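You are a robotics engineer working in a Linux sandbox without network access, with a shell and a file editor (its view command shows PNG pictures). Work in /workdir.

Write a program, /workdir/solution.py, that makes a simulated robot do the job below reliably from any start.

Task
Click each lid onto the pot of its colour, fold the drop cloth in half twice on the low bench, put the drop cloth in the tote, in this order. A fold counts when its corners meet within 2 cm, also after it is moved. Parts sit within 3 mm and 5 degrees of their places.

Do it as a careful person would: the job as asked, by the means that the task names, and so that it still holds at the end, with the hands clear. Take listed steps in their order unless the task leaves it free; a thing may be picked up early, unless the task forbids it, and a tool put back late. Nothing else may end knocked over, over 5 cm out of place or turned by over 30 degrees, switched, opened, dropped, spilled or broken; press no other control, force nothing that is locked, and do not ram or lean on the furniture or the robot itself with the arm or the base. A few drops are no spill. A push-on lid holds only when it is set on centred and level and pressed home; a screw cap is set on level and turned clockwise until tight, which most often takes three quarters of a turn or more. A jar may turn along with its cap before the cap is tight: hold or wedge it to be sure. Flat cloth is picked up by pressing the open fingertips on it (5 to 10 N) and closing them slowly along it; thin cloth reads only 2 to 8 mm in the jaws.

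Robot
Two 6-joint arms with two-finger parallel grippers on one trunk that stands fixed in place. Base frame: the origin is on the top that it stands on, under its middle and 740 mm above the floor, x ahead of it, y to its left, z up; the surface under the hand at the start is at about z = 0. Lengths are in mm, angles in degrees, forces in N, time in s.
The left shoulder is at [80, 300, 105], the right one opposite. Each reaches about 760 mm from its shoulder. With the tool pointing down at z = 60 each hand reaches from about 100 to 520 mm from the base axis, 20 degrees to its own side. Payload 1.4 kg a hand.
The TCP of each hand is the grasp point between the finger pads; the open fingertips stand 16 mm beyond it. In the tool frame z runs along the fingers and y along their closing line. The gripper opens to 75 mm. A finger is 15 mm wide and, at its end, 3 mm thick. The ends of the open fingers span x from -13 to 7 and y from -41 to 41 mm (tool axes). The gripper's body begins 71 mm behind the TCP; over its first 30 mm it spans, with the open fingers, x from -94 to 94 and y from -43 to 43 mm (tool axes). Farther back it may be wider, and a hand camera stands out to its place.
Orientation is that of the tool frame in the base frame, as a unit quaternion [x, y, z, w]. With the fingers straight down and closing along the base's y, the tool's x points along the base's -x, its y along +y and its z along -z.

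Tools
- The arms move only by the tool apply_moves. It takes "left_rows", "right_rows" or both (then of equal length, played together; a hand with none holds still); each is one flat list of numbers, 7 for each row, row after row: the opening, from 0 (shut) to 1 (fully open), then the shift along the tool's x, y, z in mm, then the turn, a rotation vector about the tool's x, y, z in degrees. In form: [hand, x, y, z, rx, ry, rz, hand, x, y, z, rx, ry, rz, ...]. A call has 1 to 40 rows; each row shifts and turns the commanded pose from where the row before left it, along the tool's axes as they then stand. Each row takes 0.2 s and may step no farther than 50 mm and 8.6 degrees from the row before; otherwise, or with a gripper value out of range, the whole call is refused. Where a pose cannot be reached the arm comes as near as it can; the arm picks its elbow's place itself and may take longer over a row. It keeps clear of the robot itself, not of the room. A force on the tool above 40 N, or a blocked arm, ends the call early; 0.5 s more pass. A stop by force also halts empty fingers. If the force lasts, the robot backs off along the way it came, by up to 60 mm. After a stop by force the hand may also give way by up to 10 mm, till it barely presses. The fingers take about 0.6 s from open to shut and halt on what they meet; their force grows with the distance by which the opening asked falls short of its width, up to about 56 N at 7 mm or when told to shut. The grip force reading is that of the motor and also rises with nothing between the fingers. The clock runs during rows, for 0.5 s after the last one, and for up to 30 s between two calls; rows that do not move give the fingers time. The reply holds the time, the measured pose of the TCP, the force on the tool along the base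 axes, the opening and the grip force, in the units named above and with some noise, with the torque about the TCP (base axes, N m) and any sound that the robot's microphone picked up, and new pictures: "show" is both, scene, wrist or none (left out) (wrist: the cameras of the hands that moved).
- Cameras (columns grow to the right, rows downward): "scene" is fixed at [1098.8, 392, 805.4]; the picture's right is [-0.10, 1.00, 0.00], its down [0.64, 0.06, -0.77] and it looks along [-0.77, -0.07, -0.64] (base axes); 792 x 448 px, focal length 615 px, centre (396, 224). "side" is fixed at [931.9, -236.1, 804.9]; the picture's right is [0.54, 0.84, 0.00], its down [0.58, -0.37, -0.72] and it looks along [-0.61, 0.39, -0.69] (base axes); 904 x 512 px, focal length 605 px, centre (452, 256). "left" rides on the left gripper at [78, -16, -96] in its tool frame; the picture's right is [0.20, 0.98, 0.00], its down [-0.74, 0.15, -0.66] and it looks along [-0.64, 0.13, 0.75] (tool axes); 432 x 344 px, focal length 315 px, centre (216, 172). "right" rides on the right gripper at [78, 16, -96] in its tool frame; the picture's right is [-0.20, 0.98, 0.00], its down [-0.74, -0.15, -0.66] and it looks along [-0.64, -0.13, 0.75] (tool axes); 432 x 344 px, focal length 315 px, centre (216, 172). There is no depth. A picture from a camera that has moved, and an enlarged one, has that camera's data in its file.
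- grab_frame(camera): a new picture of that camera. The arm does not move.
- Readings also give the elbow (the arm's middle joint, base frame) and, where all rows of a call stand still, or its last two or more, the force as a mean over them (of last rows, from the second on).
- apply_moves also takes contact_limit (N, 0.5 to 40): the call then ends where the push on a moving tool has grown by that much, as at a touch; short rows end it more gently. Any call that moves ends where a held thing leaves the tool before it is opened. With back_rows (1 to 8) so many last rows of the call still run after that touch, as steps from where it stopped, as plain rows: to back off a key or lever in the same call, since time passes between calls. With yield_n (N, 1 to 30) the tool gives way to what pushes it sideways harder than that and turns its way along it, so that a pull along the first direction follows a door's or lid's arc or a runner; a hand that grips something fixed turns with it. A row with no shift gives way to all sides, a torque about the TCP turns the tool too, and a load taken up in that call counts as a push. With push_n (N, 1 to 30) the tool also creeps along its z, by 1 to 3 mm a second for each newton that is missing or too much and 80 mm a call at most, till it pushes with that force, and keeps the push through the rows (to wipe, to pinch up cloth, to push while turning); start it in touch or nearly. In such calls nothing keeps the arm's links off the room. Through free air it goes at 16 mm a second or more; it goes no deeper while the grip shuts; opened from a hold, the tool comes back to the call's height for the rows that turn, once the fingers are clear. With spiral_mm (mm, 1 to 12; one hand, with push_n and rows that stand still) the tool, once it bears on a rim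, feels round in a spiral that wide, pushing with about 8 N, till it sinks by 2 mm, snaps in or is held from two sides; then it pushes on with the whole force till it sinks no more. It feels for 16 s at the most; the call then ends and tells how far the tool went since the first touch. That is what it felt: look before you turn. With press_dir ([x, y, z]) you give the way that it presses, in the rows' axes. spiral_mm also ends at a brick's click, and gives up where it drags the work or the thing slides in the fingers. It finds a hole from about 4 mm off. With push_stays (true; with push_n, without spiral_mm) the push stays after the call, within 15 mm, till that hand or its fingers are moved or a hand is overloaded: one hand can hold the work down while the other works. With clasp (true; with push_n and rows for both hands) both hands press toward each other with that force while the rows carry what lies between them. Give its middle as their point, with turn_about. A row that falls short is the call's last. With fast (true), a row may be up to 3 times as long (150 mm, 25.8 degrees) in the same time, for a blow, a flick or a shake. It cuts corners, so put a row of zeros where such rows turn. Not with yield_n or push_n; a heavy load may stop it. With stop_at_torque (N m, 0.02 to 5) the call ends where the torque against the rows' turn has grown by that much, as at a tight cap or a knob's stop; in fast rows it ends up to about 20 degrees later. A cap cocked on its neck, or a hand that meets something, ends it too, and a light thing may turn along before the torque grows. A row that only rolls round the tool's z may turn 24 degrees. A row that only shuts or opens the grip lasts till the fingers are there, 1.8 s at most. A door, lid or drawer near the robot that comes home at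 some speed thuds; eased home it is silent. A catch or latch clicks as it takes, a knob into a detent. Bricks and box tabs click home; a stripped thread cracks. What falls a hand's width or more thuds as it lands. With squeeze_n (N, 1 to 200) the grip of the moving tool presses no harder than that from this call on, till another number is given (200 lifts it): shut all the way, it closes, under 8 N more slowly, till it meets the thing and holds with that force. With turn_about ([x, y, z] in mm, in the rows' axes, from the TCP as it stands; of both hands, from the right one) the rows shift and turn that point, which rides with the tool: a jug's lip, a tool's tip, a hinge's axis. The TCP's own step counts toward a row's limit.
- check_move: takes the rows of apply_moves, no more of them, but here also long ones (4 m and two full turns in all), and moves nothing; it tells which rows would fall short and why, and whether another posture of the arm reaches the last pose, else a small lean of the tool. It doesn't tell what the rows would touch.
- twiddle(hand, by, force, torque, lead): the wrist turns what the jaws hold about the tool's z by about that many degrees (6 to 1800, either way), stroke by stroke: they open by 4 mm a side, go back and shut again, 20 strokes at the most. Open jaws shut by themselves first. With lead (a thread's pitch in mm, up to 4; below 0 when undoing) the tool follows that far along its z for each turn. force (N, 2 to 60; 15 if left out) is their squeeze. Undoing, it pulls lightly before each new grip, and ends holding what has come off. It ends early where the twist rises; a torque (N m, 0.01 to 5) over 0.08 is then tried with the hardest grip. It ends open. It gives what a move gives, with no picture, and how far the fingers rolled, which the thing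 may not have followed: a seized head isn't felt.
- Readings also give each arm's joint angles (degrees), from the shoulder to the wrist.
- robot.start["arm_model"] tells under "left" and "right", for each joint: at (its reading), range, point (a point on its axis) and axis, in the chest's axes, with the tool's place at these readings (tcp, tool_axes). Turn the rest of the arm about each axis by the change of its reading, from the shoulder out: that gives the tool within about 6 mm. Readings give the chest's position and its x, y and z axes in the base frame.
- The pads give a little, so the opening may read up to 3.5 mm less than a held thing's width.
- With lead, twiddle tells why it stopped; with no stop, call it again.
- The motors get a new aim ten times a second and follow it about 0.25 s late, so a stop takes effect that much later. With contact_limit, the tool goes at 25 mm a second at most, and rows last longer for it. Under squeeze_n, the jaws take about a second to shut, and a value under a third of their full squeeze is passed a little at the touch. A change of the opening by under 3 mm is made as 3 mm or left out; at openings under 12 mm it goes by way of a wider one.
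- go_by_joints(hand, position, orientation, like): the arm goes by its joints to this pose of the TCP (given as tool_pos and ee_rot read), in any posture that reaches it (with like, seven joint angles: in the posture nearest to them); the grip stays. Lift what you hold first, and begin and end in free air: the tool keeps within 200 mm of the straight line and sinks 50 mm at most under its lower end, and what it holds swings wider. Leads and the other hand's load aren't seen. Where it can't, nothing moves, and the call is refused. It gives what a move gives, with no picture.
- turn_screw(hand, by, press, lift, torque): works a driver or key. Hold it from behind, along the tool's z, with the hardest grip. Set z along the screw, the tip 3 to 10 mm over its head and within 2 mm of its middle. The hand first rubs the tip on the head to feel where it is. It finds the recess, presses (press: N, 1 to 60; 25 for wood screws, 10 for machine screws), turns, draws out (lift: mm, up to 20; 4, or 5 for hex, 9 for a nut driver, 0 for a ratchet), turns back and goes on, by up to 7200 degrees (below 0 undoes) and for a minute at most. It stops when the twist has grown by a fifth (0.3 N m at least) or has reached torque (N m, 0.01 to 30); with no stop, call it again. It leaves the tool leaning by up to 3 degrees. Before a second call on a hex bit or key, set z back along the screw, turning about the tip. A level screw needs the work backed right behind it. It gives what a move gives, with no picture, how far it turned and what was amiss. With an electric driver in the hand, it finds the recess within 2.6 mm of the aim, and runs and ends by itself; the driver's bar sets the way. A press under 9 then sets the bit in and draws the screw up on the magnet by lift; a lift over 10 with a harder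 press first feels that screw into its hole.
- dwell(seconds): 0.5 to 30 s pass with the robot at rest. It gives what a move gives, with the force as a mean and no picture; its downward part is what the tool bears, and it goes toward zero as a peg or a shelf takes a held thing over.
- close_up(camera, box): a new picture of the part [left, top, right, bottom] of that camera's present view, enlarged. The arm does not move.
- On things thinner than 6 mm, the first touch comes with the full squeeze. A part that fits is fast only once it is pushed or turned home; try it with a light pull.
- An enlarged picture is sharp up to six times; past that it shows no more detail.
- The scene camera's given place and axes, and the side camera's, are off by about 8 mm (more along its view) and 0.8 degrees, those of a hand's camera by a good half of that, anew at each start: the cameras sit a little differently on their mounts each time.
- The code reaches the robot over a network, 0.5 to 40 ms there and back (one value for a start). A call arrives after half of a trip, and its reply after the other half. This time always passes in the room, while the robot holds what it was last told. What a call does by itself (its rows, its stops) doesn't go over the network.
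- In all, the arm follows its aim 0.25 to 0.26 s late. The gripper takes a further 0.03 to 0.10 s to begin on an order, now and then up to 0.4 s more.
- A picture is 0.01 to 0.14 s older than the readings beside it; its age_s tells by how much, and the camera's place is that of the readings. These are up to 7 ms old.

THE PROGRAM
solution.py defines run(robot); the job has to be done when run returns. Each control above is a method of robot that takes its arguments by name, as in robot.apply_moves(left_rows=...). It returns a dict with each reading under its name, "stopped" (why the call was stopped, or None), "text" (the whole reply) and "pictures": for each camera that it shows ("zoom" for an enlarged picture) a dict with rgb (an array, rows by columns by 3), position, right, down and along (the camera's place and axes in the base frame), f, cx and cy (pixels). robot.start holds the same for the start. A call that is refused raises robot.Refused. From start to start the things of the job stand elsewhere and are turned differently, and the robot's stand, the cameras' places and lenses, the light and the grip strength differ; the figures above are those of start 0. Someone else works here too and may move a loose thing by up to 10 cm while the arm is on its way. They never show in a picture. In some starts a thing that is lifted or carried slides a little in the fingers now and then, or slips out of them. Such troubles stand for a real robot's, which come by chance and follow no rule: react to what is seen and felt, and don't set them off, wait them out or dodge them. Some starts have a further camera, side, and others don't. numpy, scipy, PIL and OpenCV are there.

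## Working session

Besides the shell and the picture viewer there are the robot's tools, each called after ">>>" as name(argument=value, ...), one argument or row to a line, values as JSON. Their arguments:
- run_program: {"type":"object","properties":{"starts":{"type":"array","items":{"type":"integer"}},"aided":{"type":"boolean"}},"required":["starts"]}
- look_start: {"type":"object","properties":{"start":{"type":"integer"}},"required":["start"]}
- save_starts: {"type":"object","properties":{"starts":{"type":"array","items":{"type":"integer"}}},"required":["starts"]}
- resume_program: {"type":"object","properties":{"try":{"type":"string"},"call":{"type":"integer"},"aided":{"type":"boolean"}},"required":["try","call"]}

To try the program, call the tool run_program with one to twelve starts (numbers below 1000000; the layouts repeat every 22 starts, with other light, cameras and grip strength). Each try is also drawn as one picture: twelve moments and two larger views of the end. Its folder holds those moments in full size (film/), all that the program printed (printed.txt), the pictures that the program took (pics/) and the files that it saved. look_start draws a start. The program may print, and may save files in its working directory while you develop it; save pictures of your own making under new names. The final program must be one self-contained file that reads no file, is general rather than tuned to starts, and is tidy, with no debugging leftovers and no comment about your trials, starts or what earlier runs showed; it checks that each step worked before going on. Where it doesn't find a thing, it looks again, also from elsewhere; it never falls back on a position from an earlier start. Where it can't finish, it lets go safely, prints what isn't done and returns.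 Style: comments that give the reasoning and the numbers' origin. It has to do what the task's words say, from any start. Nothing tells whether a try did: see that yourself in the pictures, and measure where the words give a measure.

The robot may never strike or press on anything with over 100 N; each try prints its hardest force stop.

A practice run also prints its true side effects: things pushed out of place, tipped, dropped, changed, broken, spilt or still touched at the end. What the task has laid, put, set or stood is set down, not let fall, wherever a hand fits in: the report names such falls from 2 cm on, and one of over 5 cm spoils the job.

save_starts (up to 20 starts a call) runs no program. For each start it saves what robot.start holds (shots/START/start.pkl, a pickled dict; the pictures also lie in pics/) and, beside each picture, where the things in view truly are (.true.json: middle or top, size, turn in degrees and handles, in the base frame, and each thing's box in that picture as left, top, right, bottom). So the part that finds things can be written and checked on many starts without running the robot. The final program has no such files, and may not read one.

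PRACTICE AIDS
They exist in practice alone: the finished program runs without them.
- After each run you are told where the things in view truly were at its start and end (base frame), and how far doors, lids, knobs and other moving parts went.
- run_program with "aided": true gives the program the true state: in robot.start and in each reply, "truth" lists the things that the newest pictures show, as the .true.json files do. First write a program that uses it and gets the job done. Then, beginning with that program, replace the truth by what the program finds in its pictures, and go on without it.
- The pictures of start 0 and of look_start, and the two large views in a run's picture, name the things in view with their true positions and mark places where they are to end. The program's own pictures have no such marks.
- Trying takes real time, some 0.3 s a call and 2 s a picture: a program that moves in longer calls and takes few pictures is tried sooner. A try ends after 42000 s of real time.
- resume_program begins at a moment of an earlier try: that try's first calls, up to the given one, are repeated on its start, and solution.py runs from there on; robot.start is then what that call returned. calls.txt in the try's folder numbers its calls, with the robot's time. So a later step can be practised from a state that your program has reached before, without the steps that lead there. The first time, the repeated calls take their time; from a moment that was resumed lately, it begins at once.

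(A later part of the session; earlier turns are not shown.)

>>> run_program(
  starts=[0,1,3,6,7,10,12,13,14,19],
  aided=true,
)

```text
start 0: the program crashed; ended at 186 s after 111 calls; force stops 0; side effects: drop cloth is still touched; picture: runs/084_start0/film.png
truly, at the start (base frame, mm): pot lid middle [405.0, -89.0, 19.0], turned 90.0 degrees; pot lid middle [483.0, -112.0, 19.0], turned 87.0 degrees; pot lid middle [245.0, -89.0, 19.0], turned 90.0 degrees; pot lid middle [325.0, -89.0, 19.0], turned 90.0 degrees; drop cloth middle [383.0, 276.0, 29.0], its own corners [[292.0, 377.0, 1.0], [366.0, 292.0, 1.0], [316.0, 182.0, 6.0], [492.0, 251.0, 2.0]], 16% lying open; low bench top [200.0, 330.0, 0.0], turned 90.0 degrees; tote top [348.0, 734.0, 4.0], turned 92.0 degrees; paint pot board middle [365.0, -35.0, 9.0], turned 90.0 degrees; paint pot strip middle [365.0, 1.0, 33.0], turned 90.0 degrees
truly, at the end (base frame, mm): pot lid middle [405.0, -89.0, 19.0], turned 90.0 degrees; pot lid middle [483.0, -112.0, 19.0], turned 87.0 degrees; pot lid middle [245.0, -89.0, 19.0], turned 90.0 degrees; pot lid middle [325.0, -89.0, 19.0], turned 90.0 degrees; drop cloth middle [430.0, 339.0, 82.0], its own corners [[402.0, 60.0, 104.0], [438.0, 218.0, 11.0], [395.0, 525.0, 169.0], [348.0, 461.0, 6.0]], 18% lying open; low bench top [200.0, 330.0, 0.0], turned 90.0 degrees; tote top [348.0, 734.0, 4.0], turned 92.0 degrees; paint pot strip middle [365.0, 1.0, 33.0], turned 90.0 degrees; paint pot board middle [365.0, -35.0, 9.0], turned 90.0 degrees; tote middle [348.0, 734.0, 30.0], turned 92.0 degrees
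saved lids after own call 39
Traceback (most recent call last):
  File "solution.py", line 3121, in run
    main(robot if type(robot).__name__ == 'Replay' else Recorder(robot))
    ~~~~^^^^^^^^^^^^^^^^^^^^^^^^^^^^^^^^^^^^^^^^^^^^^^^^^^^^^^^^^^^^^^^^
  File "solution.py", line 3201, in main
    print(put_cloth_away(m))
          ~~~~~~~~~~~~~~^^^
  File "solution.py", line 3185, in put_cloth_away
    inside = worker.stow(worker.fold_again(worker.fold_once()))
                                           ~~~~~~~~~~~~~~~~^^
  File "solution.py", line 2850, in fold_once
    self.take_short_edge()
    ~~~~~~~~~~~~~~~~~~~~^^
  File "solution.py", line 2562, in take_short_edge
    self.take_flap(fresh, span, edge)
    ~~~~~~~~~~~~~~^^^^^^^^^^^^^^^^^^^
  File "solution.py", line 2525, in take_flap
    self.regrip(taker, holds, way * (angle - tilt - 45 * DEG), lambda corner, frame: (
    ~~~~~~~~~~~^^^^^^^^^^^^^^^^^^^^^^^^^^^^^^^^^^^^^^^^^^^^^^^^^^^^^^^^^^^^^^^^^^^^^^^
  File "solution.py", line 2500, in regrip
    self.carry({arm: self.way_to_rest(arm, frame, across) for arm, (across, _) in holds.items()
                     ~~~~~~~~~~~~~~~~^^^^^^^^^^^^^^^^^^^^
  File "solution.py", line 2487, in way_to_rest
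    return [at_height(arm.tip, high)] * (arm.tip[2] < high - 20) + [at_height(place, high), place]
           ~~~~~~~~~~~~~~~~~~~~~~~~~~~^~~~~~~~~~~~~~~~~~~~~~~~~~
TypeError: can't multiply sequence by non-int of type 'numpy.bool'

start 1: the program crashed; ended at 258 s after 129 calls; force stops 0; side effects: drop cloth is still touched; picture: runs/084_start1/film.png
truly, at the start (base frame, mm): pot lid middle [505.0, -539.0, 19.0], turned 90.0 degrees; pot lid middle [585.0, -539.0, 19.0], turned 90.0 degrees; pot lid middle [345.0, -539.0, 19.0], turned 90.0 degrees; pot lid middle [425.0, -539.0, 19.0], turned 90.0 degrees; drop cloth middle [443.0, -222.0, 27.0], its own corners [[358.0, -126.0, 1.0], [416.0, -224.0, 1.0], [367.0, -324.0, 6.0], [522.0, -225.0, 1.0]], 15% lying open; low bench top [300.0, -120.0, 0.0], turned 90.0 degrees; tote top [486.0, 257.0, 4.0], turned 76.0 degrees; tote middle [486.0, 257.0, 30.0], turned 76.0 degrees; paint pot board middle [465.0, -485.0, 9.0], turned 90.0 degrees; paint pot strip middle [465.0, -449.0, 33.0], turned 90.0 degrees
truly, at the end (base frame, mm): pot lid middle [505.0, -539.0, 19.0], turned 90.0 degrees; pot lid middle [585.0, -539.0, 19.0], turned 90.0 degrees; pot lid middle [345.0, -539.0, 19.0], turned 90.0 degrees; pot lid middle [425.0, -539.0, 19.0], turned 90.0 degrees; drop cloth middle [500.0, -152.0, 74.0], its own corners [[512.0, -310.0, 105.0], [505.0, -280.0, 1.0], [387.0, 87.0, 84.0], [379.0, -213.0, 13.0]], 25% lying open; low bench top [300.0, -120.0, 0.0], turned 90.0 degrees; tote top [486.0, 257.0, 4.0], turned 76.0 degrees; paint pot strip middle [465.0, -449.0, 33.0], turned 90.0 degrees; tote middle [486.0, 257.0, 30.0], turned 76.0 degrees; paint pot board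 middle [465.0, -485.0, 9.0], turned 90.0 degrees
saved lids after own call 47
Traceback (most recent call last):
  File "solution.py", line 3121, in run
    main(robot if type(robot).__name__ == 'Replay' else Recorder(robot))
    ~~~~^^^^^^^^^^^^^^^^^^^^^^^^^^^^^^^^^^^^^^^^^^^^^^^^^^^^^^^^^^^^^^^^
  File "solution.py", line 3201, in main
    print(put_cloth_away(m))
          ~~~~~~~~~~~~~~^^^
  File "solution.py", line 3185, in put_cloth_away
    inside = worker.stow(worker.fold_again(worker.fold_once()))
                                           ~~~~~~~~~~~~~~~~^^
  File "solution.py", line 2850, in fold_once
    self.take_short_edge()
    ~~~~~~~~~~~~~~~~~~~~^^
  File "solution.py", line 2562, in take_short_edge
    self.take_flap(fresh, span, edge)
    ~~~~~~~~~~~~~~^^^^^^^^^^^^^^^^^^^
  File "solution.py", line 2525, in take_flap
    self.regrip(taker, holds, way * (angle - tilt - 45 * DEG), lambda corner, frame: (
    ~~~~~~~~~~~^^^^^^^^^^^^^^^^^^^^^^^^^^^^^^^^^^^^^^^^^^^^^^^^^^^^^^^^^^^^^^^^^^^^^^^
  File "solution.py", line 2500, in regrip
    self.carry({arm: self.way_to_rest(arm, frame, across) for arm, (across, _) in holds.items()
                     ~~~~~~~~~~~~~~~~^^^^^^^^^^^^^^^^^^^^
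  File "solution.py", line 2487, in way_to_rest
    return [at_height(arm.tip, high)] * (arm.tip[2] < high - 20) + [at_height(place, high), place]
           ~~~~~~~~~~~~~~~~~~~~~~~~~~~^~~~~~~~~~~~~~~~~~~~~~~~~~
TypeError: can't multiply sequence by non-int of type 'numpy.bool'

start 3: the program crashed; ended at 248 s after 135 calls; force stops 0; side effects: drop cloth is still touched; picture: runs/084_start3/film.png
truly, at the start (base frame, mm): pot lid middle [405.0, -189.0, 19.0], turned 90.0 degrees; pot lid middle [518.0, -195.0, 19.0], turned 2.0 degrees; pot lid middle [245.0, -189.0, 19.0], turned 90.0 degrees; pot lid middle [325.0, -189.0, 19.0], turned 90.0 degrees; drop cloth middle [356.0, 240.0, 28.0], its own corners [[283.0, 351.0, 3.0], [321.0, 251.0, 1.0], [266.0, 138.0, 6.0], [431.0, 228.0, 33.0]], 15% lying open; low bench top [200.0, 230.0, 0.0], turned 90.0 degrees; tote top [373.0, 594.0, 4.0], turned 106.0 degrees; paint pot board middle [365.0, -135.0, 9.0], turned 90.0 degrees; paint pot strip middle [365.0, -99.0, 33.0], turned 90.0 degrees; tote middle [373.0, 594.0, 30.0], turned 106.0 degrees
truly, at the end (base frame, mm): pot lid middle [405.0, -189.0, 19.0], turned 90.0 degrees; pot lid middle [518.0, -195.0, 19.0], turned 2.0 degrees; pot lid middle [245.0, -189.0, 19.0], turned 90.0 degrees; pot lid middle [325.0, -189.0, 19.0], turned 90.0 degrees; drop cloth middle [425.0, 330.0, 67.0], its own corners [[453.0, 549.0, 183.0], [247.0, 433.0, 23.0], [398.0, 93.0, 54.0], [317.0, 229.0, 1.0]], 34% lying open; low bench top [200.0, 230.0, 0.0], turned 90.0 degrees; tote top [373.0, 594.0, 4.0], turned 106.0 degrees; tote middle [373.0, 594.0, 30.0], turned 106.0 degrees; paint pot strip middle [365.0, -99.0, 33.0],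 turned 90.0 degrees; paint pot board middle [365.0, -135.0, 9.0], turned 90.0 degrees
saved lids after own call 49
Traceback (most recent call last):
  File "solution.py", line 3121, in run
    main(robot if type(robot).__name__ == 'Replay' else Recorder(robot))
    ~~~~^^^^^^^^^^^^^^^^^^^^^^^^^^^^^^^^^^^^^^^^^^^^^^^^^^^^^^^^^^^^^^^^
  File "solution.py", line 3201, in main
    print(put_cloth_away(m))
          ~~~~~~~~~~~~~~^^^
  File "solution.py", line 3185, in put_cloth_away
    inside = worker.stow(worker.fold_again(worker.fold_once()))
                                           ~~~~~~~~~~~~~~~~^^
  File "solution.py", line 2850, in fold_once
    self.take_short_edge()
    ~~~~~~~~~~~~~~~~~~~~^^
  File "solution.py", line 2562, in take_short_edge
    self.take_flap(fresh, span, edge)
    ~~~~~~~~~~~~~~^^^^^^^^^^^^^^^^^^^
  File "solution.py", line 2525, in take_flap
    self.regrip(taker, holds, way * (angle - tilt - 45 * DEG), lambda corner, frame: (
    ~~~~~~~~~~~^^^^^^^^^^^^^^^^^^^^^^^^^^^^^^^^^^^^^^^^^^^^^^^^^^^^^^^^^^^^^^^^^^^^^^^
  File "solution.py", line 2500, in regrip
    self.carry({arm: self.way_to_rest(arm, frame, across) for arm, (across, _) in holds.items()
                     ~~~~~~~~~~~~~~~~^^^^^^^^^^^^^^^^^^^^
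  File "solution.py", line 2487, in way_to_rest
    return [at_height(arm.tip, high)] * (arm.tip[2] < high - 20) + [at_height(place, high), place]
           ~~~~~~~~~~~~~~~~~~~~~~~~~~~^~~~~~~~~~~~~~~~~~~~~~~~~~
TypeError: can't multiply sequence by non-int of type 'numpy.bool'

start 6: the program crashed; ended at 202 s after 117 calls; force stops 0; side effects: drop cloth is still touched; picture: runs/084_start6/film.png
truly, at the start (base frame, mm): pot lid middle [505.0, -539.0, 19.0], turned 90.0 degrees; pot lid middle [585.0, -539.0, 19.0], turned 90.0 degrees; pot lid middle [345.0, -539.0, 19.0], turned 90.0 degrees; pot lid middle [425.0, -539.0, 19.0], turned 90.0 degrees; drop cloth middle [420.0, -156.0, 30.0], its own corners [[355.0, -50.0, 1.0], [401.0, -169.0, 1.0], [360.0, -283.0, 15.0], [526.0, -175.0, 61.0]], 15% lying open; low bench top [300.0, -120.0, 0.0], turned 90.0 degrees; tote top [498.0, 195.0, 4.0], turned 97.0 degrees; tote middle [498.0, 195.0, 30.0], turned 97.0 degrees; paint pot board middle [465.0, -485.0, 9.0], turned 90.0 degrees; paint pot strip middle [465.0, -449.0, 33.0], turned 90.0 degrees
truly, at the end (base frame, mm): pot lid middle [505.0, -539.0, 19.0], turned 90.0 degrees; pot lid middle [585.0, -539.0, 19.0], turned 90.0 degrees; pot lid middle [345.0, -539.0, 19.0], turned 90.0 degrees; pot lid middle [425.0, -539.0, 19.0], turned 90.0 degrees; drop cloth middle [479.0, -211.0, 110.0], its own corners [[414.0, 92.0, 133.0], [332.0, -180.0, 3.0], [481.0, -426.0, 208.0], [474.0, -354.0, 1.0]], 24% lying open; low bench top [300.0, -120.0, 0.0], turned 90.0 degrees; tote top [498.0, 195.0, 4.0], turned 97.0 degrees; tote middle [498.0, 195.0, 30.0], turned 97.0 degrees; paint pot strip middle [465.0, -449.0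, 33.0], turned 90.0 degrees; paint pot board middle [465.0, -485.0, 9.0], turned 90.0 degrees
saved lids after own call 47
Traceback (most recent call last):
  File "solution.py", line 3121, in run
    main(robot if type(robot).__name__ == 'Replay' else Recorder(robot))
    ~~~~^^^^^^^^^^^^^^^^^^^^^^^^^^^^^^^^^^^^^^^^^^^^^^^^^^^^^^^^^^^^^^^^
  File "solution.py", line 3201, in main
    print(put_cloth_away(m))
          ~~~~~~~~~~~~~~^^^
  File "solution.py", line 3185, in put_cloth_away
    inside = worker.stow(worker.fold_again(worker.fold_once()))
                                           ~~~~~~~~~~~~~~~~^^
  File "solution.py", line 2850, in fold_once
    self.take_short_edge()
    ~~~~~~~~~~~~~~~~~~~~^^
  File "solution.py", line 2562, in take_short_edge
    self.take_flap(fresh, span, edge)
    ~~~~~~~~~~~~~~^^^^^^^^^^^^^^^^^^^
  File "solution.py", line 2525, in take_flap
    self.regrip(taker, holds, way * (angle - tilt - 45 * DEG), lambda corner, frame: (
    ~~~~~~~~~~~^^^^^^^^^^^^^^^^^^^^^^^^^^^^^^^^^^^^^^^^^^^^^^^^^^^^^^^^^^^^^^^^^^^^^^^
  File "solution.py", line 2500, in regrip
    self.carry({arm: self.way_to_rest(arm, frame, across) for arm, (across, _) in holds.items()
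                     ~~~~~~~~~~~~~~~~^^^^^^^^^^^^^^^^^^^^
  File "solution.py", line 2487, in way_to_rest
    return [at_height(arm.tip, high)] * (arm.tip[2] < high - 20) + [at_height(place, high), place]
           ~~~~~~~~~~~~~~~~~~~~~~~~~~~^~~~~~~~~~~~~~~~~~~~~~~~~~
TypeError: can't multiply sequence by non-int of type 'numpy.bool'

start 7: the program crashed; ended at 216 s after 121 calls; force stops 0; side effects: drop cloth is still touched; picture: runs/084_start7/film.png
truly, at the start (base frame, mm): pot lid middle [405.0, -139.0, 19.0], turned 90.0 degrees; pot lid middle [519.0, -159.0, 15.0], turned -30.0 degrees; pot lid middle [248.0, -174.0, 17.0], turned -144.0 degrees; pot lid middle [325.0, -139.0, 19.0], turned 90.0 degrees; drop cloth middle [302.0, 259.0, 26.0], its own corners [[233.0, 386.0, 1.0], [267.0, 266.0, 1.0], [195.0, 134.0, 38.0], [399.0, 224.0, 1.0]], 21% lying open; low bench top [200.0, 280.0, 0.0], turned 90.0 degrees; tote top [346.0, 700.0, 4.0], turned 80.0 degrees; paint pot board middle [365.0, -85.0, 9.0], turned 90.0 degrees; paint pot strip middle [365.0, -49.0, 33.0], turned 90.0 degrees; tote middle [346.0, 700.0, 30.0], turned 80.0 degrees
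truly, at the end (base frame, mm): pot lid middle [405.0, -139.0, 19.0], turned 90.0 degrees; pot lid middle [519.0, -159.0, 15.0], turned -30.0 degrees; pot lid middle [248.0, -174.0, 17.0], turned -144.0 degrees; pot lid middle [325.0, -139.0, 19.0], turned 90.0 degrees; drop cloth middle [413.0, 388.0, 90.0], its own corners [[404.0, 613.0, 179.0], [296.0, 503.0, 1.0], [423.0, 99.0, 127.0], [300.0, 341.0, 2.0]], 26% lying open; low bench top [200.0, 280.0, 0.0], turned 90.0 degrees; tote top [346.0, 700.0, 4.0], turned 80.0 degrees; paint pot strip middle [365.0, -49.0, 33.0], turned 90.0 degrees; paint pot board middle [365.0, -85.0, 9.0], turned 90.0 degrees; tote middle [346.0, 700.0, 30.0], turned 80.0 degrees
saved lids after own call 49
Traceback (most recent call last):
  File "solution.py", line 3121, in run
    main(robot if type(robot).__name__ == 'Replay' else Recorder(robot))
    ~~~~^^^^^^^^^^^^^^^^^^^^^^^^^^^^^^^^^^^^^^^^^^^^^^^^^^^^^^^^^^^^^^^^
  File "solution.py", line 3201, in main
    print(put_cloth_away(m))
          ~~~~~~~~~~~~~~^^^
  File "solution.py", line 3185, in put_cloth_away
    inside = worker.stow(worker.fold_again(worker.fold_once()))
                                           ~~~~~~~~~~~~~~~~^^
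  File "solution.py", line 2850, in fold_once
    self.take_short_edge()
    ~~~~~~~~~~~~~~~~~~~~^^
  File "solution.py", line 2562, in take_short_edge
    self.take_flap(fresh, span, edge)
    ~~~~~~~~~~~~~~^^^^^^^^^^^^^^^^^^^
  File "solution.py", line 2525, in take_flap
    self.regrip(taker, holds, way * (angle - tilt - 45 * DEG), lambda corner, frame: (
    ~~~~~~~~~~~^^^^^^^^^^^^^^^^^^^^^^^^^^^^^^^^^^^^^^^^^^^^^^^^^^^^^^^^^^^^^^^^^^^^^^^
  File "solution.py", line 2500, in regrip
    self.carry({arm: self.way_to_rest(arm, frame, across) for arm, (across, _) in holds.items()
                     ~~~~~~~~~~~~~~~~^^^^^^^^^^^^^^^^^^^^
  File "solution.py", line 2487, in way_to_rest
    return [at_height(arm.tip, high)] * (arm.tip[2] < high - 20) + [at_height(place, high), place]
           ~~~~~~~~~~~~~~~~~~~~~~~~~~~^~~~~~~~~~~~~~~~~~~~~~~~~~
TypeError: can't multiply sequence by non-int of type 'numpy.bool'

start 10: the program crashed; ended at 194 s after 116 calls; force stops 0; side effects: drop cloth is still touched; picture: runs/084_start10/film.png
truly, at the start (base frame, mm): pot lid middle [505.0, -539.0, 19.0], turned 90.0 degrees; pot lid middle [598.0, -558.0, 19.0], turned -138.0 degrees; pot lid middle [345.0, -539.0, 19.0], turned 90.0 degrees; pot lid middle [425.0, -539.0, 19.0], turned 90.0 degrees; drop cloth middle [420.0, -204.0, 27.0], its own corners [[354.0, -80.0, 1.0], [416.0, -183.0, 1.0], [342.0, -304.0, 12.0], [529.0, -221.0, 1.0]], 18% lying open; low bench top [300.0, -120.0, 0.0], turned 90.0 degrees; tote top [480.0, 238.0, 4.0], turned 87.0 degrees; tote middle [480.0, 238.0, 30.0], turned 87.0 degrees; paint pot board middle [465.0, -485.0, 9.0], turned 90.0 degrees; paint pot strip middle [465.0, -449.0, 33.0], turned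 90.0 degrees; inlay leaflet middle [384.0, 355.0, -232.0], turned 90.0 degrees; wax pad middle [-280.0, -520.0, 175.0]; small spray bottle middle [-240.0, -700.0, 272.0], turned -90.0 degrees
truly, at the end (base frame, mm): pot lid middle [505.0, -539.0, 19.0], turned 90.0 degrees; pot lid middle [598.0, -558.0, 19.0], turned -138.0 degrees; pot lid middle [345.0, -539.0, 19.0], turned 90.0 degrees; pot lid middle [425.0, -539.0, 19.0], turned 90.0 degrees; drop cloth middle [479.0, -214.0, 42.0], its own corners [[335.0, -15.0, 1.0], [399.0, 15.0, 1.0], [518.0, -301.0, 30.0], [502.0, -381.0, 18.0]], 34% lying open; low bench top [300.0, -120.0, 0.0], turned 90.0 degrees; tote top [480.0, 238.0, 4.0], turned 87.0 degrees; paint pot strip middle [465.0, -449.0, 33.0], turned 90.0 degrees; paint pot board middle [465.0, -485.0, 9.0], turned 90.0 degrees; tote middle [480.0, 238.0, 30.0], turned 87.0 degrees; finial middle [430.0, 12.0, -341.0], turned 90.0 degrees; shade ring middle [430.0, -75.0, -350.0], turned 90.0 degrees
truly, parts that move: small spray bottle trigger turns from 0 (shut) to 20 (open) degrees: -0 at the start, -0 to -0 on the way, -0 at the end
saved lids after own call 46
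Traceback (most recent call last):
  File "solution.py", line 3121, in run
    main(robot if type(robot).__name__ == 'Replay' else Recorder(robot))
    ~~~~^^^^^^^^^^^^^^^^^^^^^^^^^^^^^^^^^^^^^^^^^^^^^^^^^^^^^^^^^^^^^^^^
  File "solution.py", line 3201, in main
    print(put_cloth_away(m))
          ~~~~~~~~~~~~~~^^^
  File "solution.py", line 3185, in put_cloth_away
    inside = worker.stow(worker.fold_again(worker.fold_once()))
                                           ~~~~~~~~~~~~~~~~^^
  File "solution.py", line 2850, in fold_once
    self.take_short_edge()
    ~~~~~~~~~~~~~~~~~~~~^^
  File "solution.py", line 2562, in take_short_edge
    self.take_flap(fresh, span, edge)
    ~~~~~~~~~~~~~~^^^^^^^^^^^^^^^^^^^
  File "solution.py", line 2525, in take_flap
    self.regrip(taker, holds, way * (angle - tilt - 45 * DEG), lambda corner, frame: (
    ~~~~~~~~~~~^^^^^^^^^^^^^^^^^^^^^^^^^^^^^^^^^^^^^^^^^^^^^^^^^^^^^^^^^^^^^^^^^^^^^^^
  File "solution.py", line 2500, in regrip
    self.carry({arm: self.way_to_rest(arm, frame, across) for arm, (across, _) in holds.items()
                     ~~~~~~~~~~~~~~~~^^^^^^^^^^^^^^^^^^^^
  File "solution.py", line 2487, in way_to_rest
    return [at_height(arm.tip, high)] * (arm.tip[2] < high - 20) + [at_height(place, high), place]
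           ~~~~~~~~~~~~~~~~~~~~~~~~~~~^~~~~~~~~~~~~~~~~~~~~~~~~~
TypeError: can't multiply sequence by non-int of type 'numpy.bool'

start 12: the program crashed; ended at 187 s after 107 calls; force stops 0; side effects: drop cloth is still touched; picture: runs/084_start12/film.png
truly, at the start (base frame, mm): pot lid middle [455.0, -189.0, 19.0], turned 90.0 degrees; pot lid middle [535.0, -189.0, 19.0], turned 90.0 degrees; pot lid middle [299.0, -173.0, 19.0], turned 7.0 degrees; pot lid middle [375.0, -189.0, 19.0], turned 90.0 degrees; drop cloth middle [375.0, 181.0, 33.0], its own corners [[307.0, 289.0, 1.0], [373.0, 190.0, 1.0], [319.0, 65.0, 5.0], [405.0, 191.0, 61.0]], 16% lying open; tote top [399.0, 645.0, 4.0], turned 72.0 degrees; paint pot board middle [415.0, -135.0, 9.0], turned 90.0 degrees; paint pot strip middle [415.0, -99.0, 33.0], turned 90.0 degrees; tote middle [399.0, 645.0, 30.0], turned 72.0 degrees; globe bulb middle [365.0, 185.0, -320.0], turned 90.0 degrees
truly, at the end (base frame, mm): pot lid middle [455.0, -189.0, 19.0], turned 90.0 degrees; pot lid middle [535.0, -189.0, 19.0], turned 90.0 degrees; pot lid middle [299.0, -173.0, 19.0], turned 7.0 degrees; pot lid middle [375.0, -189.0, 19.0], turned 90.0 degrees; drop cloth middle [446.0, 238.0, 68.0], its own corners [[397.0, -25.0, 118.0], [280.0, 154.0, 1.0], [505.0, 489.0, 203.0], [337.0, 382.0, 3.0]], 36% lying open; low bench top [250.0, 230.0, 0.0], turned 90.0 degrees; tote top [399.0, 645.0, 4.0], turned 72.0 degrees; paint pot strip middle [415.0, -99.0, 33.0], turned 90.0 degrees; paint pot board middle [415.0, -135.0, 9.0], turned 90.0 degrees; tote middle [399.0, 645.0, 30.0], turned 72.0 degrees
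saved lids after own call 48
Traceback (most recent call last):
  File "solution.py", line 3121, in run
    main(robot if type(robot).__name__ == 'Replay' else Recorder(robot))
    ~~~~^^^^^^^^^^^^^^^^^^^^^^^^^^^^^^^^^^^^^^^^^^^^^^^^^^^^^^^^^^^^^^^^
  File "solution.py", line 3201, in main
    print(put_cloth_away(m))
          ~~~~~~~~~~~~~~^^^
  File "solution.py", line 3185, in put_cloth_away
    inside = worker.stow(worker.fold_again(worker.fold_once()))
                                           ~~~~~~~~~~~~~~~~^^
  File "solution.py", line 2850, in fold_once
    self.take_short_edge()
    ~~~~~~~~~~~~~~~~~~~~^^
  File "solution.py", line 2562, in take_short_edge
    self.take_flap(fresh, span, edge)
    ~~~~~~~~~~~~~~^^^^^^^^^^^^^^^^^^^
  File "solution.py", line 2525, in take_flap
    self.regrip(taker, holds, way * (angle - tilt - 45 * DEG), lambda corner, frame: (
    ~~~~~~~~~~~^^^^^^^^^^^^^^^^^^^^^^^^^^^^^^^^^^^^^^^^^^^^^^^^^^^^^^^^^^^^^^^^^^^^^^^
  File "solution.py", line 2500, in regrip
    self.carry({arm: self.way_to_rest(arm, frame, across) for arm, (across, _) in holds.items()
                     ~~~~~~~~~~~~~~~~^^^^^^^^^^^^^^^^^^^^
  File "solution.py", line 2487, in way_to_rest
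    return [at_height(arm.tip, high)] * (arm.tip[2] < high - 20) + [at_height(place, high), place]
           ~~~~~~~~~~~~~~~~~~~~~~~~~~~^~~~~~~~~~~~~~~~~~~~~~~~~~
TypeError: can't multiply sequence by non-int of type 'numpy.bool'

start 13: the program crashed; ended at 243 s after 129 calls; force stops 0; side effects: drop cloth is still touched; picture: runs/084_start13/film.png
truly, at the start (base frame, mm): pot lid middle [435.0, -168.0, 19.0], turned -4.0 degrees; pot lid middle [526.0, -158.0, 19.0], turned -113.0 degrees; pot lid middle [280.0, -159.0, 19.0], turned -70.0 degrees; pot lid middle [361.0, -164.0, 19.0], turned 7.0 degrees; drop cloth middle [388.0, 228.0, 28.0], its own corners [[331.0, 364.0, 1.0], [370.0, 240.0, 1.0], [302.0, 141.0, 24.0], [496.0, 209.0, 1.0]], 16% lying open; low bench top [250.0, 280.0, 0.0], turned 90.0 degrees; tote top [460.0, 671.0, 4.0], turned 97.0 degrees; paint pot board middle [415.0, -85.0, 9.0], turned 90.0 degrees; paint pot strip middle [415.0, -49.0, 33.0], turned 90.0 degrees; tote middle [460.0, 671.0, 30.0], turned 97.0 degrees
truly, at the end (base frame, mm): pot lid middle [435.0, -168.0, 19.0], turned -4.0 degrees; pot lid middle [526.0, -158.0, 19.0], turned -113.0 degrees; pot lid middle [280.0, -159.0, 19.0], turned -70.0 degrees; pot lid middle [361.0, -164.0, 19.0], turned 7.0 degrees; drop cloth middle [476.0, 299.0, 93.0], its own corners [[481.0, 482.0, 177.0], [408.0, 445.0, 1.0], [404.0, 24.0, 101.0], [328.0, 262.0, 1.0]], 27% lying open; low bench top [250.0, 280.0, 0.0], turned 90.0 degrees; tote top [460.0, 671.0, 4.0], turned 97.0 degrees; paint pot strip middle [415.0, -49.0, 33.0], turned 90.0 degrees; paint pot board middle [415.0, -85.0, 9.0], turned 90.0 degrees; tote middle [460.0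, 671.0, 30.0], turned 97.0 degrees
saved lids after own call 50
Traceback (most recent call last):
  File "solution.py", line 3121, in run
    main(robot if type(robot).__name__ == 'Replay' else Recorder(robot))
    ~~~~^^^^^^^^^^^^^^^^^^^^^^^^^^^^^^^^^^^^^^^^^^^^^^^^^^^^^^^^^^^^^^^^
  File "solution.py", line 3201, in main
    print(put_cloth_away(m))
          ~~~~~~~~~~~~~~^^^
  File "solution.py", line 3185, in put_cloth_away
    inside = worker.stow(worker.fold_again(worker.fold_once()))
                                           ~~~~~~~~~~~~~~~~^^
  File "solution.py", line 2850, in fold_once
    self.take_short_edge()
    ~~~~~~~~~~~~~~~~~~~~^^
  File "solution.py", line 2562, in take_short_edge
    self.take_flap(fresh, span, edge)
    ~~~~~~~~~~~~~~^^^^^^^^^^^^^^^^^^^
  File "solution.py", line 2525, in take_flap
    self.regrip(taker, holds, way * (angle - tilt - 45 * DEG), lambda corner, frame: (
    ~~~~~~~~~~~^^^^^^^^^^^^^^^^^^^^^^^^^^^^^^^^^^^^^^^^^^^^^^^^^^^^^^^^^^^^^^^^^^^^^^^
  File "solution.py", line 2500, in regrip
    self.carry({arm: self.way_to_rest(arm, frame, across) for arm, (across, _) in holds.items()
                     ~~~~~~~~~~~~~~~~^^^^^^^^^^^^^^^^^^^^
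  File "solution.py", line 2487, in way_to_rest
    return [at_height(arm.tip, high)] * (arm.tip[2] < high - 20) + [at_height(place, high), place]
           ~~~~~~~~~~~~~~~~~~~~~~~~~~~^~~~~~~~~~~~~~~~~~~~~~~~~~
TypeError: can't multiply sequence by non-int of type 'numpy.bool'

start 14: the program crashed; ended at 215 s after 116 calls; force stops 0; side effects: drop cloth is still touched; picture: runs/084_start14/film.png
truly, at the start (base frame, mm): pot lid middle [505.0, -539.0, 19.0], turned 90.0 degrees; pot lid middle [606.0, -557.0, 17.0], turned -102.0 degrees; pot lid middle [336.0, -526.0, 19.0], turned 15.0 degrees; pot lid middle [433.0, -523.0, 19.0], turned -173.0 degrees; drop cloth middle [376.0, -151.0, 23.0], its own corners [[318.0, -49.0, 7.0], [354.0, -150.0, 1.0], [272.0, -235.0, 1.0], [443.0, -167.0, 43.0]], 15% lying open; low bench top [300.0, -120.0, 0.0], turned 90.0 degrees; tote top [470.0, 280.0, 4.0], turned 91.0 degrees; tote middle [470.0, 280.0, 30.0], turned 91.0 degrees; paint pot board middle [465.0, -485.0, 9.0], turned 90.0 degrees; paint pot strip middle [465.0, -449.0, 33.0], turned 90.0 degrees
truly, at the end (base frame, mm): pot lid middle [505.0, -539.0, 19.0], turned 90.0 degrees; pot lid middle [606.0, -557.0, 17.0], turned -102.0 degrees; pot lid middle [336.0, -526.0, 19.0], turned 15.0 degrees; pot lid middle [433.0, -523.0, 19.0], turned -173.0 degrees; drop cloth middle [481.0, -268.0, 88.0], its own corners [[439.0, 22.0, 123.0], [295.0, -230.0, 2.0], [526.0, -442.0, 171.0], [437.0, -403.0, 16.0]], 36% lying open; low bench top [300.0, -120.0, 0.0], turned 90.0 degrees; tote top [470.0, 280.0, 4.0], turned 91.0 degrees; paint pot strip middle [465.0, -449.0, 33.0], turned 90.0 degrees; paint pot board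 middle [465.0, -485.0, 9.0], turned 90.0 degrees; tote middle [470.0, 280.0, 30.0], turned 91.0 degrees
saved lids after own call 49
Traceback (most recent call last):
  File "solution.py", line 3121, in run
    main(robot if type(robot).__name__ == 'Replay' else Recorder(robot))
    ~~~~^^^^^^^^^^^^^^^^^^^^^^^^^^^^^^^^^^^^^^^^^^^^^^^^^^^^^^^^^^^^^^^^
  File "solution.py", line 3201, in main
    print(put_cloth_away(m))
          ~~~~~~~~~~~~~~^^^
  File "solution.py", line 3185, in put_cloth_away
    inside = worker.stow(worker.fold_again(worker.fold_once()))
                                           ~~~~~~~~~~~~~~~~^^
  File "solution.py", line 2850, in fold_once
    self.take_short_edge()
    ~~~~~~~~~~~~~~~~~~~~^^
  File "solution.py", line 2562, in take_short_edge
    self.take_flap(fresh, span, edge)
    ~~~~~~~~~~~~~~^^^^^^^^^^^^^^^^^^^
  File "solution.py", line 2525, in take_flap
    self.regrip(taker, holds, way * (angle - tilt - 45 * DEG), lambda corner, frame: (
    ~~~~~~~~~~~^^^^^^^^^^^^^^^^^^^^^^^^^^^^^^^^^^^^^^^^^^^^^^^^^^^^^^^^^^^^^^^^^^^^^^^
  File "solution.py", line 2500, in regrip
    self.carry({arm: self.way_to_rest(arm, frame, across) for arm, (across, _) in holds.items()
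                     ~~~~~~~~~~~~~~~~^^^^^^^^^^^^^^^^^^^^
  File "solution.py", line 2487, in way_to_rest
    return [at_height(arm.tip, high)] * (arm.tip[2] < high - 20) + [at_height(place, high), place]
           ~~~~~~~~~~~~~~~~~~~~~~~~~~~^~~~~~~~~~~~~~~~~~~~~~~~~~
TypeError: can't multiply sequence by non-int of type 'numpy.bool'

start 19: the program ran to its end; ended at 143 s after 213 calls; force stops 0; side effects: none; picture: runs/084_start19/film.png
truly, at the start (base frame, mm): pot lid middle [409.0, -248.0, 19.0], turned 120.0 degrees; pot lid middle [485.0, -239.0, 19.0], turned 90.0 degrees; pot lid middle [245.0, -239.0, 19.0], turned 90.0 degrees; pot lid middle [320.0, -264.0, 19.0], turned -15.0 degrees; drop cloth middle [352.0, 167.0, 27.0], its own corners [[292.0, 277.0, 1.0], [335.0, 172.0, 1.0], [292.0, 75.0, 1.0], [402.0, 119.0, 53.0]], 15% lying open; low bench top [200.0, 180.0, 0.0], turned 90.0 degrees; tote top [400.0, 551.0, 4.0], turned 109.0 degrees; paint pot board middle [365.0, -185.0, 9.0], turned 90.0 degrees; paint pot strip middle [365.0, -149.0, 33.0], turned 90.0 degrees; tote middle [400.0, 551.0, 30.0], turned 109.0 degrees
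truly, at the end (base frame, mm): pot lid middle [409.0, -248.0, 19.0], turned 120.0 degrees; pot lid middle [485.0, -239.0, 19.0], turned 90.0 degrees; pot lid middle [245.0, -239.0, 19.0], turned 90.0 degrees; pot lid middle [320.0, -264.0, 19.0], turned -15.0 degrees; drop cloth middle [352.0, 167.0, 27.0], its own corners [[292.0, 277.0, 1.0], [335.0, 172.0, 1.0], [292.0, 75.0, 1.0], [402.0, 119.0, 53.0]], 15% lying open; low bench top [200.0, 180.0, 0.0], turned 90.0 degrees; tote top [400.0, 551.0, 4.0], turned 109.0 degrees; paint pot strip middle [365.0, -149.0, 33.0], turned 90.0 degrees; paint pot board middle [365.0, -185.0, 9.0], turned 90.0 degrees; tote middle [400.0, 551.0, 30.0], turned 109.0 degrees
saved lids after own call 48
['the cloth is not folded and stowed: the arms find no room for the cloth']
```

```bash
cd /workdir; awk 'NR%3==1' /tmp/mem.log | head -30; grep -E "tote|TROUBLE" runs/084_start19/notes.txt | head -3; cat > /tmp/p2.py <<'E'
import sys;sys.path.insert(0,'/workdir/dev')
from pl import *
from lib import *
lib.note=lambda *a:None
m=state('084_start19',lib.Stower,'lids');print(m.board_pose,m.tote.place,[a.base for a in m.arms])
def ch(frames,a,b,c):
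    t=a(frames);frames=frames[np.isfinite(t)];t=t[np.isfinite(t)];print(len(t))
    t=t+b(frames);o=np.argsort(t)[:np.isfinite(t).sum()];print(len(o));f=frames[o]
    side=m.side_of(f)
    parts=[m.strain_at_corner(arm,f,WIDTH,nip(1,f.side),both_ways=True,fence=m.fence(arm,f,SHORT)) for arm in m.arms]+[m.strain_at_corner(arm,side,HALF_LONG,nip(2,-side.side)) for arm in m.arms]
    for k in range(min(40,len(o))): print(f.origin[k],round(f.yaw[k]/DEG),round(t[o[k]]),np.array([p[k] for p in parts]))
lib.cheapest=ch
m.plan_fold()
E
cd dev; python3 /tmp/p2.py
```

```text
08:54:23 418 3566 : 0.57, 0.16, 0.05
08:57:24 2286 1697 : 3.46, 1.10, 0.40
09:00:24 1895 2089 : 0.66, 0.86, 0.44
09:03:24 1843 2141 : 0.05, 0.48, 0.36
09:06:24 1536 2448 : 0.03, 0.28, 0.30
09:09:24 782 3202 : 0.01, 0.16, 0.25
09:12:24 524 3460 : 0.07, 0.10, 0.20
09:15:24 504 3480 : 0.00, 0.05, 0.16
9: tote 1.00 [399.5 552.3  -0.1]
51: tote 1.00 [393.6 539.6  -0. ]
51: TROUBLE the arms find no room for the cloth 
(array([ 364., -184.,    0.]), np.float64(-3.1414597178733734)) [398. 556.  -0.] [array([ 57., 298., 100.]), array([  65., -298.,   99.])]
784
21
[230.  38.   0.] -25 21 [0. 0. 0. 2.]
[220.  58.   0.] -30 21 [0. 0. 0. 1.]
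[230.  48.   0.] -25 22 [1. 0. 0. 0.]
[230.  48.   0.] -20 22 [10.  0.  0.  2.]
[210.  58.   0.] -30 23 [0. 0. 0. 1.]
[220.  38.   0.] -25 23 [0. 0. 0. 2.]
[220.  48.   0.] -25 23 [2. 0. 0. 0.]
[210.  48.   0.] -25 23 [3. 0. 0. 0.]
[190.  88.   0.] -40 23 [0. 0. 0. 3.]
[210.  58.   0.] -25 24 [6. 0. 0. 0.]
[240.  48.   0.] -20 24 [7. 0. 0. 2.]
[250.  38.   0.] -20 24 [3. 0. 0. 2.]
[180. 108.   0.] -45 24 [0. 0. 0. 2.]
[200.  58.   0.] -25 25 [8. 0. 0. 0.]
[180.  88.   0.] -40 25 [0. 0. 0. 3.]
[170. 108.   0.] -45 25 [0. 0. 0. 2.]
[280.  28.   0.] -15 27 [3. 0. 0. 3.]
[250.  48.   0.] -20 27 [5. 0. 0. 2.]
[180.  68.   0.] -30 29 [5. 0. 0. 0.]
[280.  38.   0.] -15 30 [6. 0. 0. 3.]
[280.  48.   0.] -15 33 [12.  0.  0.  3.]
```

```bash
cd /workdir && cat > /tmp/p3.py <<'E'
import sys;sys.path.insert(0,'/workdir/dev')
from pl import *
from lib import *
import re,pickle,glob
for d in sorted(glob.glob('/workdir/runs/084_*'))+sorted(glob.glob('/workdir/runs/079_*')):
    run=d.split('/')[-1];m=state(run,lib.Stower,'lids')
    st=pickle.load(open(d+'/replies.pkl','rb'))[2]
    t=[x for x in st['truth'] if x['name']=='tote'][0]
    T=np.array(t.get('centre',t.get('top')))
    L=[np.array(g[2].split(),float)[:2]-T[:2] for g in re.finditer(r': tote (\S+) \[(.*?)\]',open(d+'/notes.txt').read())]
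    print(run,list(m.wide),'survey',(m.tote.place-T)[:2] if m.tote else None,'finds',L[:3],'pots',np.mean([p.place for p in m.pots.values()],0))
E
cd dev; python3 /tmp/p3.py
```

```text
084_start0 ['scene', 'side'] survey [-5.  9.] finds [array([-5.,  4.]), array([-4., 12.])] pots [366.   2.  12.]
084_start1 ['scene', 'side'] survey [1. 4.] finds [array([-1.,  4.]), array([ 4., 28.])] pots [ 465. -449.   12.]
084_start10 ['scene', 'side'] survey [1. 5.] finds [array([-2.,  7.]), array([-9., 15.])] pots [ 465. -450.   12.]
084_start12 ['scene', 'side'] survey [-7.  3.] finds [array([-3., -6.]), array([-19.,  -7.])] pots [415. -99.  12.]
084_start13 ['scene', 'side'] survey [-3.  7.] finds [array([-6.,  2.]), array([-0., 21.])] pots [413. -47.  12.]
084_start14 ['scene', 'side'] survey [-9.  2.] finds [array([-12.,  -5.]), array([-24.,  -0.])] pots [ 461. -452.   12.]
084_start19 ['scene', 'side'] survey [-2.  5.] finds [array([-0.,  1.]), array([ -6., -11.]), array([ -6., -11.])] pots [ 364. -148.   12.]
084_start3 ['scene', 'side'] survey [-2.  2.] finds [array([-17.,   0.]), array([-21.,  -5.])] pots [ 364. -100.   12.]
084_start6 ['scene', 'side'] survey [1. 1.] finds [array([2., 1.]), array([-3.,  7.])] pots [ 466. -451.   12.]
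084_start7 ['scene', 'side'] survey [-10.  10.] finds [array([-4., -2.]), array([-13.,   8.])] pots [364. -51.  12.]
079_start0 ['scene', 'side'] survey [-5.  9.] finds [array([-5.,  4.]), array([-5., 12.]), array([-5., 12.])] pots [366.   1.  12.]
079_start16 ['scene', 'side'] survey [-6.  2.] finds [array([-11.,  -3.]), array([-11., -32.]), array([-14., -37.])] pots [ 412. -151.   12.]
079_start17 ['scene', 'side'] survey [-3.  6.] finds [array([-6.,  1.]), array([-8.,  3.]), array([-7.,  5.])] pots [364. -48.  12.]
079_start2 ['scene', 'side'] survey None finds [array([  2., -24.]), array([-4.,  8.]), array([-4.,  8.])] pots [ 571. -454.   12.]
079_start20 ['scene', 'side'] survey [-4.  6.] finds [array([-8.,  4.]), array([-16.,  14.]), array([-16.,  14.])] pots [ 505. -454.   12.]
079_start8 ['scene', 'side'] survey [-2.  4.] finds [array([-7.,  6.]), array([-10.,  11.]), array([-10.,  11.])] pots [ 464. -451.   12.]
```

```bash
cd /workdir && grep -n "class Shot" -A95 src/c_sight.py | cut -d- -f2- | head -120; python3 - <<'E'
import pickle
f=open('/workdir/runs/084_start0/replies.pkl','rb');pickle.load(f)
for i in range(12):
    n,k,r=pickle.load(f)
print(n,k.keys(),r.keys(),[ (c,list(p)) for c,p in r['pictures'].items()])
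E
```

```text
44:class Shot(View):
    """A view that knows where the arms hide things."""

    def __init__(self, picture):
        super().__init__(picture)
        self.hidden = np.zeros(self.rgb.shape[:2], np.uint8)

    @cached_property
    def scores(self):
        return colour_scores(self.rgb)

    @cached_property
    def tints(self):
        return {colour: tint + 0.04 * self.scores[colour]
                for colour, tint in colour_tints(self.rgb).items()}

    def hide(self, centres, radii, parts):
        depth = (centres - self.place) @ self.axes[2]
        rim = RING[::4] @ self.axes
        for part in parts:
            part = part[depth[part] > 15]
            if len(part):
                pixels = self.pixel(centres[part, None] + radii[part, None, None] * rim)
                pixels = np.clip(pixels, -9000, 9000).reshape(-1, 2).astype(np.int32)
                cv2.fillConvexPoly(self.hidden, cv2.convexHull(pixels), 1)

    def sees(self, points):
        return self.shows(points) & (self.sample(self.hidden, points) == 0)


class FixedShot(Shot):
    def __init__(self, picture, errors, arms):
        super().__init__(picture)
        self.errors = errors
        self.update()
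        for arm in arms:
            centres, radii = arm.bulk(arm.q)
            self.hide(centres, radii + 12, ARM_PARTS)

    def update(self):
        (place, axes), error = self.told, self.errors.value
        self.place = place + error[:3] @ axes
        self.axes = axes @ from_rotvec(error[3:] @ axes).T
        self.twists = {self.errors: np.hstack([shifts(axes), turns(axes, self.place)])}


class HandShot(Shot):
    # What the joints are off in one picture, beyond the arm's error model.
    PLAY = np.array([0.15, 0.06, 0.06, 0.08, 0.08, 0.08]) * DEG

    def __init__(self, picture, arm, other):
        super().__init__(picture)
        self.arm, self.reading, self.slack = arm, arm.reading.copy(), arm.slack
        self.opening = arm.opening
        self.play = Unknown(self.PLAY)
        place, tool = arm.forward(arm.reading)
        self.mount = (self.told[0] + arm.drift - place) @ tool, self.told[1] @ tool
        self.update()
        centres, radii = arm.bulk(arm.q, arm.opening)
        self.hide(centres, radii + arm.blur, ARM_PARTS[-2:])
        centres, radii = other.bulk(other.q)
        self.hide(centres, radii + 12, ARM_PARTS)

    def update(self):
        errors = self.arm.errors
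        self.q = self.arm.true_angles(self.reading) - [self.slack, 0, 0, 0, 0, 0] + self.play.value
        points, axes, self.tool = self.arm.chain(self.q)
        self.tcp = points[6]
        self.place = self.tcp + self.tool @ (self.mount[0] + errors.value[12:15])
        self.axes = self.mount[1] @ (self.tool @ from_rotvec(errors.value[15:18])).T
        joints = turns(axes, points[:6])
        self.twists = {self.play: joints, errors: np.hstack(
            [joints - shifts(self.arm.lever.T), joints * (self.reading - USUAL_POSTURE),
             shifts(self.tool.T), turns(self.tool.T, self.place), shifts(np.eye(3))])}


class Body:
    """A thing of one colour. Its pose is the middle of its foot and a rotation vector."""

    def __init__(self, colour, place, give, yaw=0.0):
        self.colour, self.yaw = colour, yaw
        self.pose = Unknown(give, np.r_[place, 0, 0, 0])

    @property
    def place(self):
        return self.pose.value[:3]

    @property
    def axes(self):
        return from_rotvec(self.pose.value[3:]) @ turn(2, self.yaw)

    @property
    def twists(self):
        return {self.pose: np.hstack([shifts(np.eye(3)), turns(np.eye(3), self.place)])}

    def hides(self, points, eye):
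apply_moves dict_keys(['right_rows', 'show']) dict_keys(['stopped', 'text', 'clock', 'left_tool_pos', 'left_ee_rot', 'left_force', 'left_mean force', 'left_ft_torque', 'left_opening', 'left_gripper_force', 'left_joint angles', 'left_elbow', 'right_tool_pos', 'right_ee_rot', 'right_force', 'right_mean force', 'right_ft_torque', 'right_opening', 'right_gripper_force', 'right_joint angles', 'right_elbow', "right joints allow a turn about the tool's z of", 'chest position', 'chest axes', 'truth', 'pictures']) [('right', ['position', 'right', 'down', 'along', 'f', 'cx', 'cy', 'age_s', 'rgb'])]
```

```bash
cd /workdir && cat > /tmp/e6.py <<'E'
from sub import *
sub('h_spread.py','''        return [at_height(arm.tip, high)] * (arm.tip[2] < high - 20) + [at_height(place, high), place]''','''        stops = [at_height(place, high), place]
        return [at_height(arm.tip, high), *stops] if arm.tip[2] < high - 20 else stops''')
sub('/workdir/dev/devtools.py','''    m.__dict__.update(more); m.sightings = []
''','''    m.__dict__.update(more)
''')
sub('/workdir/dev/devtools.py','.dump(m.__dict__);','.dump(dict(m.__dict__, sightings=[]));')
I='i_fold.py'
sub(I,'''            return ((shortfall(rooms[0], 30, -5) + sum(shortfall(room, 50, 25) for room in rooms[1:])) / 5
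                    + self.strain_at_end(f))''','''            return self.strain_at_end(f) + shortfall(rooms[0], 30, -5) / 5 + sum(
                shortfall(room, 50, 12) / 5 + shortfall(room, 25, 12) for room in rooms[1:])''')
sub(I,'''            return sum(self.strain_aloft(arm, f(ahead, across, up))
                       for arm, across in ((self.far, 22), (self.near, WIDTH - 22))
                       for ahead, up in ((DRAG_WAY[0][0], LONG - 20), (0.54 * LONG, 0.45 * LONG)))''','''            # If it must be, a hand begins its drag a little late.
            return sum(self.strain_aloft(arm, f(0.54 * LONG, across, 0.45 * LONG))
                       + np.minimum(*(self.strain_aloft(arm, f(DRAG_WAY[0][0] + late, across, LONG - 20)) + late / 2
                                      for late in (0, 30)))
                       for arm, across in ((self.far, 22), (self.near, WIDTH - 22)))''')
E
PYTHONPATH=. python3 /tmp/e6.py && python3 build.py exp/util.py && cat > dev/mock.py <<'E'
"""mock.py RUN..: runs the cloth part of src on an ideal robot with made-up sight, to catch slips of the pen"""
import sys,os,pickle,traceback
from pl import *
from lib import *
import lib
V=os.environ.get('V')
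lib.note=(lambda *a:print(*a)) if V else (lambda *a: print(*a) if a[0] in('TROUBLE',) else None)
lib.traceback=traceback
exec(open('/workdir/src/z_run.py').read(),lib.__dict__)
class Fake:
    class Refused(Exception): pass
    def __init__(s,m):
        s.r=dict(m.reply,text='',stopped=None);s.m=m;s.span=[590,470,330,330,590,330];s.truth=None
    def pic(s,name):
        if name in s.m.wide:
            w=s.m.wide[name];p,a=w.told
        else:
            arm=getattr(s.m,name);w=s.m.mounts[arm];R=Rotation.from_quat(s.r[name+'_ee_rot']).as_matrix()
            p=s.r[name+'_tool_pos']+R@w.mount[0];a=w.mount[1]@R.T
        return dict(rgb=w.rgb,f=w.f,cx=w.centre[0],cy=w.centre[1],position=p,right=a[0],down=a[1],along=a[2])
    def apply_moves(s,show=None,**k):
        r=s.r=dict(s.r,pictures={})
        for h in('left','right'):
            if h+'_rows' in k:
                rows=np.reshape(k[h+'_rows'],(-1,7));assert np.isfinite(rows).all() and len(rows)<=40
                p=np.array(r[h+'_tool_pos']);R=Rotation.from_quat(r[h+'_ee_rot']).as_matrix()
                for row in rows: p=p+R@row[1:4];R=R@from_rotvec(row[4:]*DEG)
                r[h+'_tool_pos']=p;r[h+'_ee_rot']=Rotation.from_matrix(R).as_quat();r[h+'_opening']=max(rows[-1,0]*75,1.5);r[h+'_force']=np.zeros(3)
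                if show: r['pictures'][h]=s.pic(h)
        r['clock']+=.2*len(rows)+.5
        return r
    def grab_frame(s,camera): return dict(s.r,pictures={camera:s.pic(camera)})
    def close_up(s,camera,box): return dict(s.r,pictures={'zoom':s.pic(camera)})
    def go_by_joints(s,**k): return s.r
Arm.friction=lambda s,q:np.zeros(np.shape(q))+1e-9
lib.BACKLASH=1e-9
def good(p,way):
    c=Corner(p,way);c.hems=np.ones(2)*.03;c.straight=1;return c
def stack(s,e,reach): _stack(s,e,reach);return good(e.place,e.inward)
def corners(s,near,reach,inward,spread): _corners(s,near,20,inward,0);return [good(near,inward)]
_stack,_corners=Chart.stack,Chart.corners
Chart.stack,Chart.corners=stack,corners
lib.cloth_places=lambda ch:square_round(ch[0].places.mean((0,1)),70,3,1.)
_fit=lib.fit_edge
lib.fit_edge=lambda ch,f,w:f
def wrap_(cls,name,result):
    old=getattr(cls,name)
    def new(s,*a,**k): return result(s,old(s,*a,**k),*a)
    setattr(cls,name,new)
wrap_(Stower,'left_behind',lambda *a:False);wrap_(Stower,'cloth_on_rim',lambda *a:0)
wrap_(Stower,'stretch',lambda s,*a:s.robot.span.pop(0) if s.robot.span else 330)
Stower.find_tote=lambda s,a:True
if os.path.exists('/workdir/dev/mock_more.py'): exec(open('/workdir/dev/mock_more.py').read())
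for run in sys.argv[1:]:
    m=state(run,lib.Stower,'lids');m.robot=Fake(m)
    for a in m.arms: a.aim=a.reading.copy();a.lead[:]=0
    lib.PATIENCE=m.reply['clock']+300
    t=time.time();print(run,lib.put_cloth_away(m),'clock %.0f cpu %.0f'%(m.reply['clock'],time.time()-t),flush=True)
    for a in m.arms: a.hold=Hold(a,Corner(a.tip,0),scoop(20));a.opening=2
    m.regroup(True)
E
cd dev; timeout 550 python3 mock.py 084_start19 084_start6 2>&1 | tail -30
```

```text
084_start19 [] clock 658 cpu 25
TROUBLE the cloth lies out of the left hand's reach 
084_start6 ["the cloth is not folded and stowed: the cloth lies out of the left hand's reach"] clock 638 cpu 24
```

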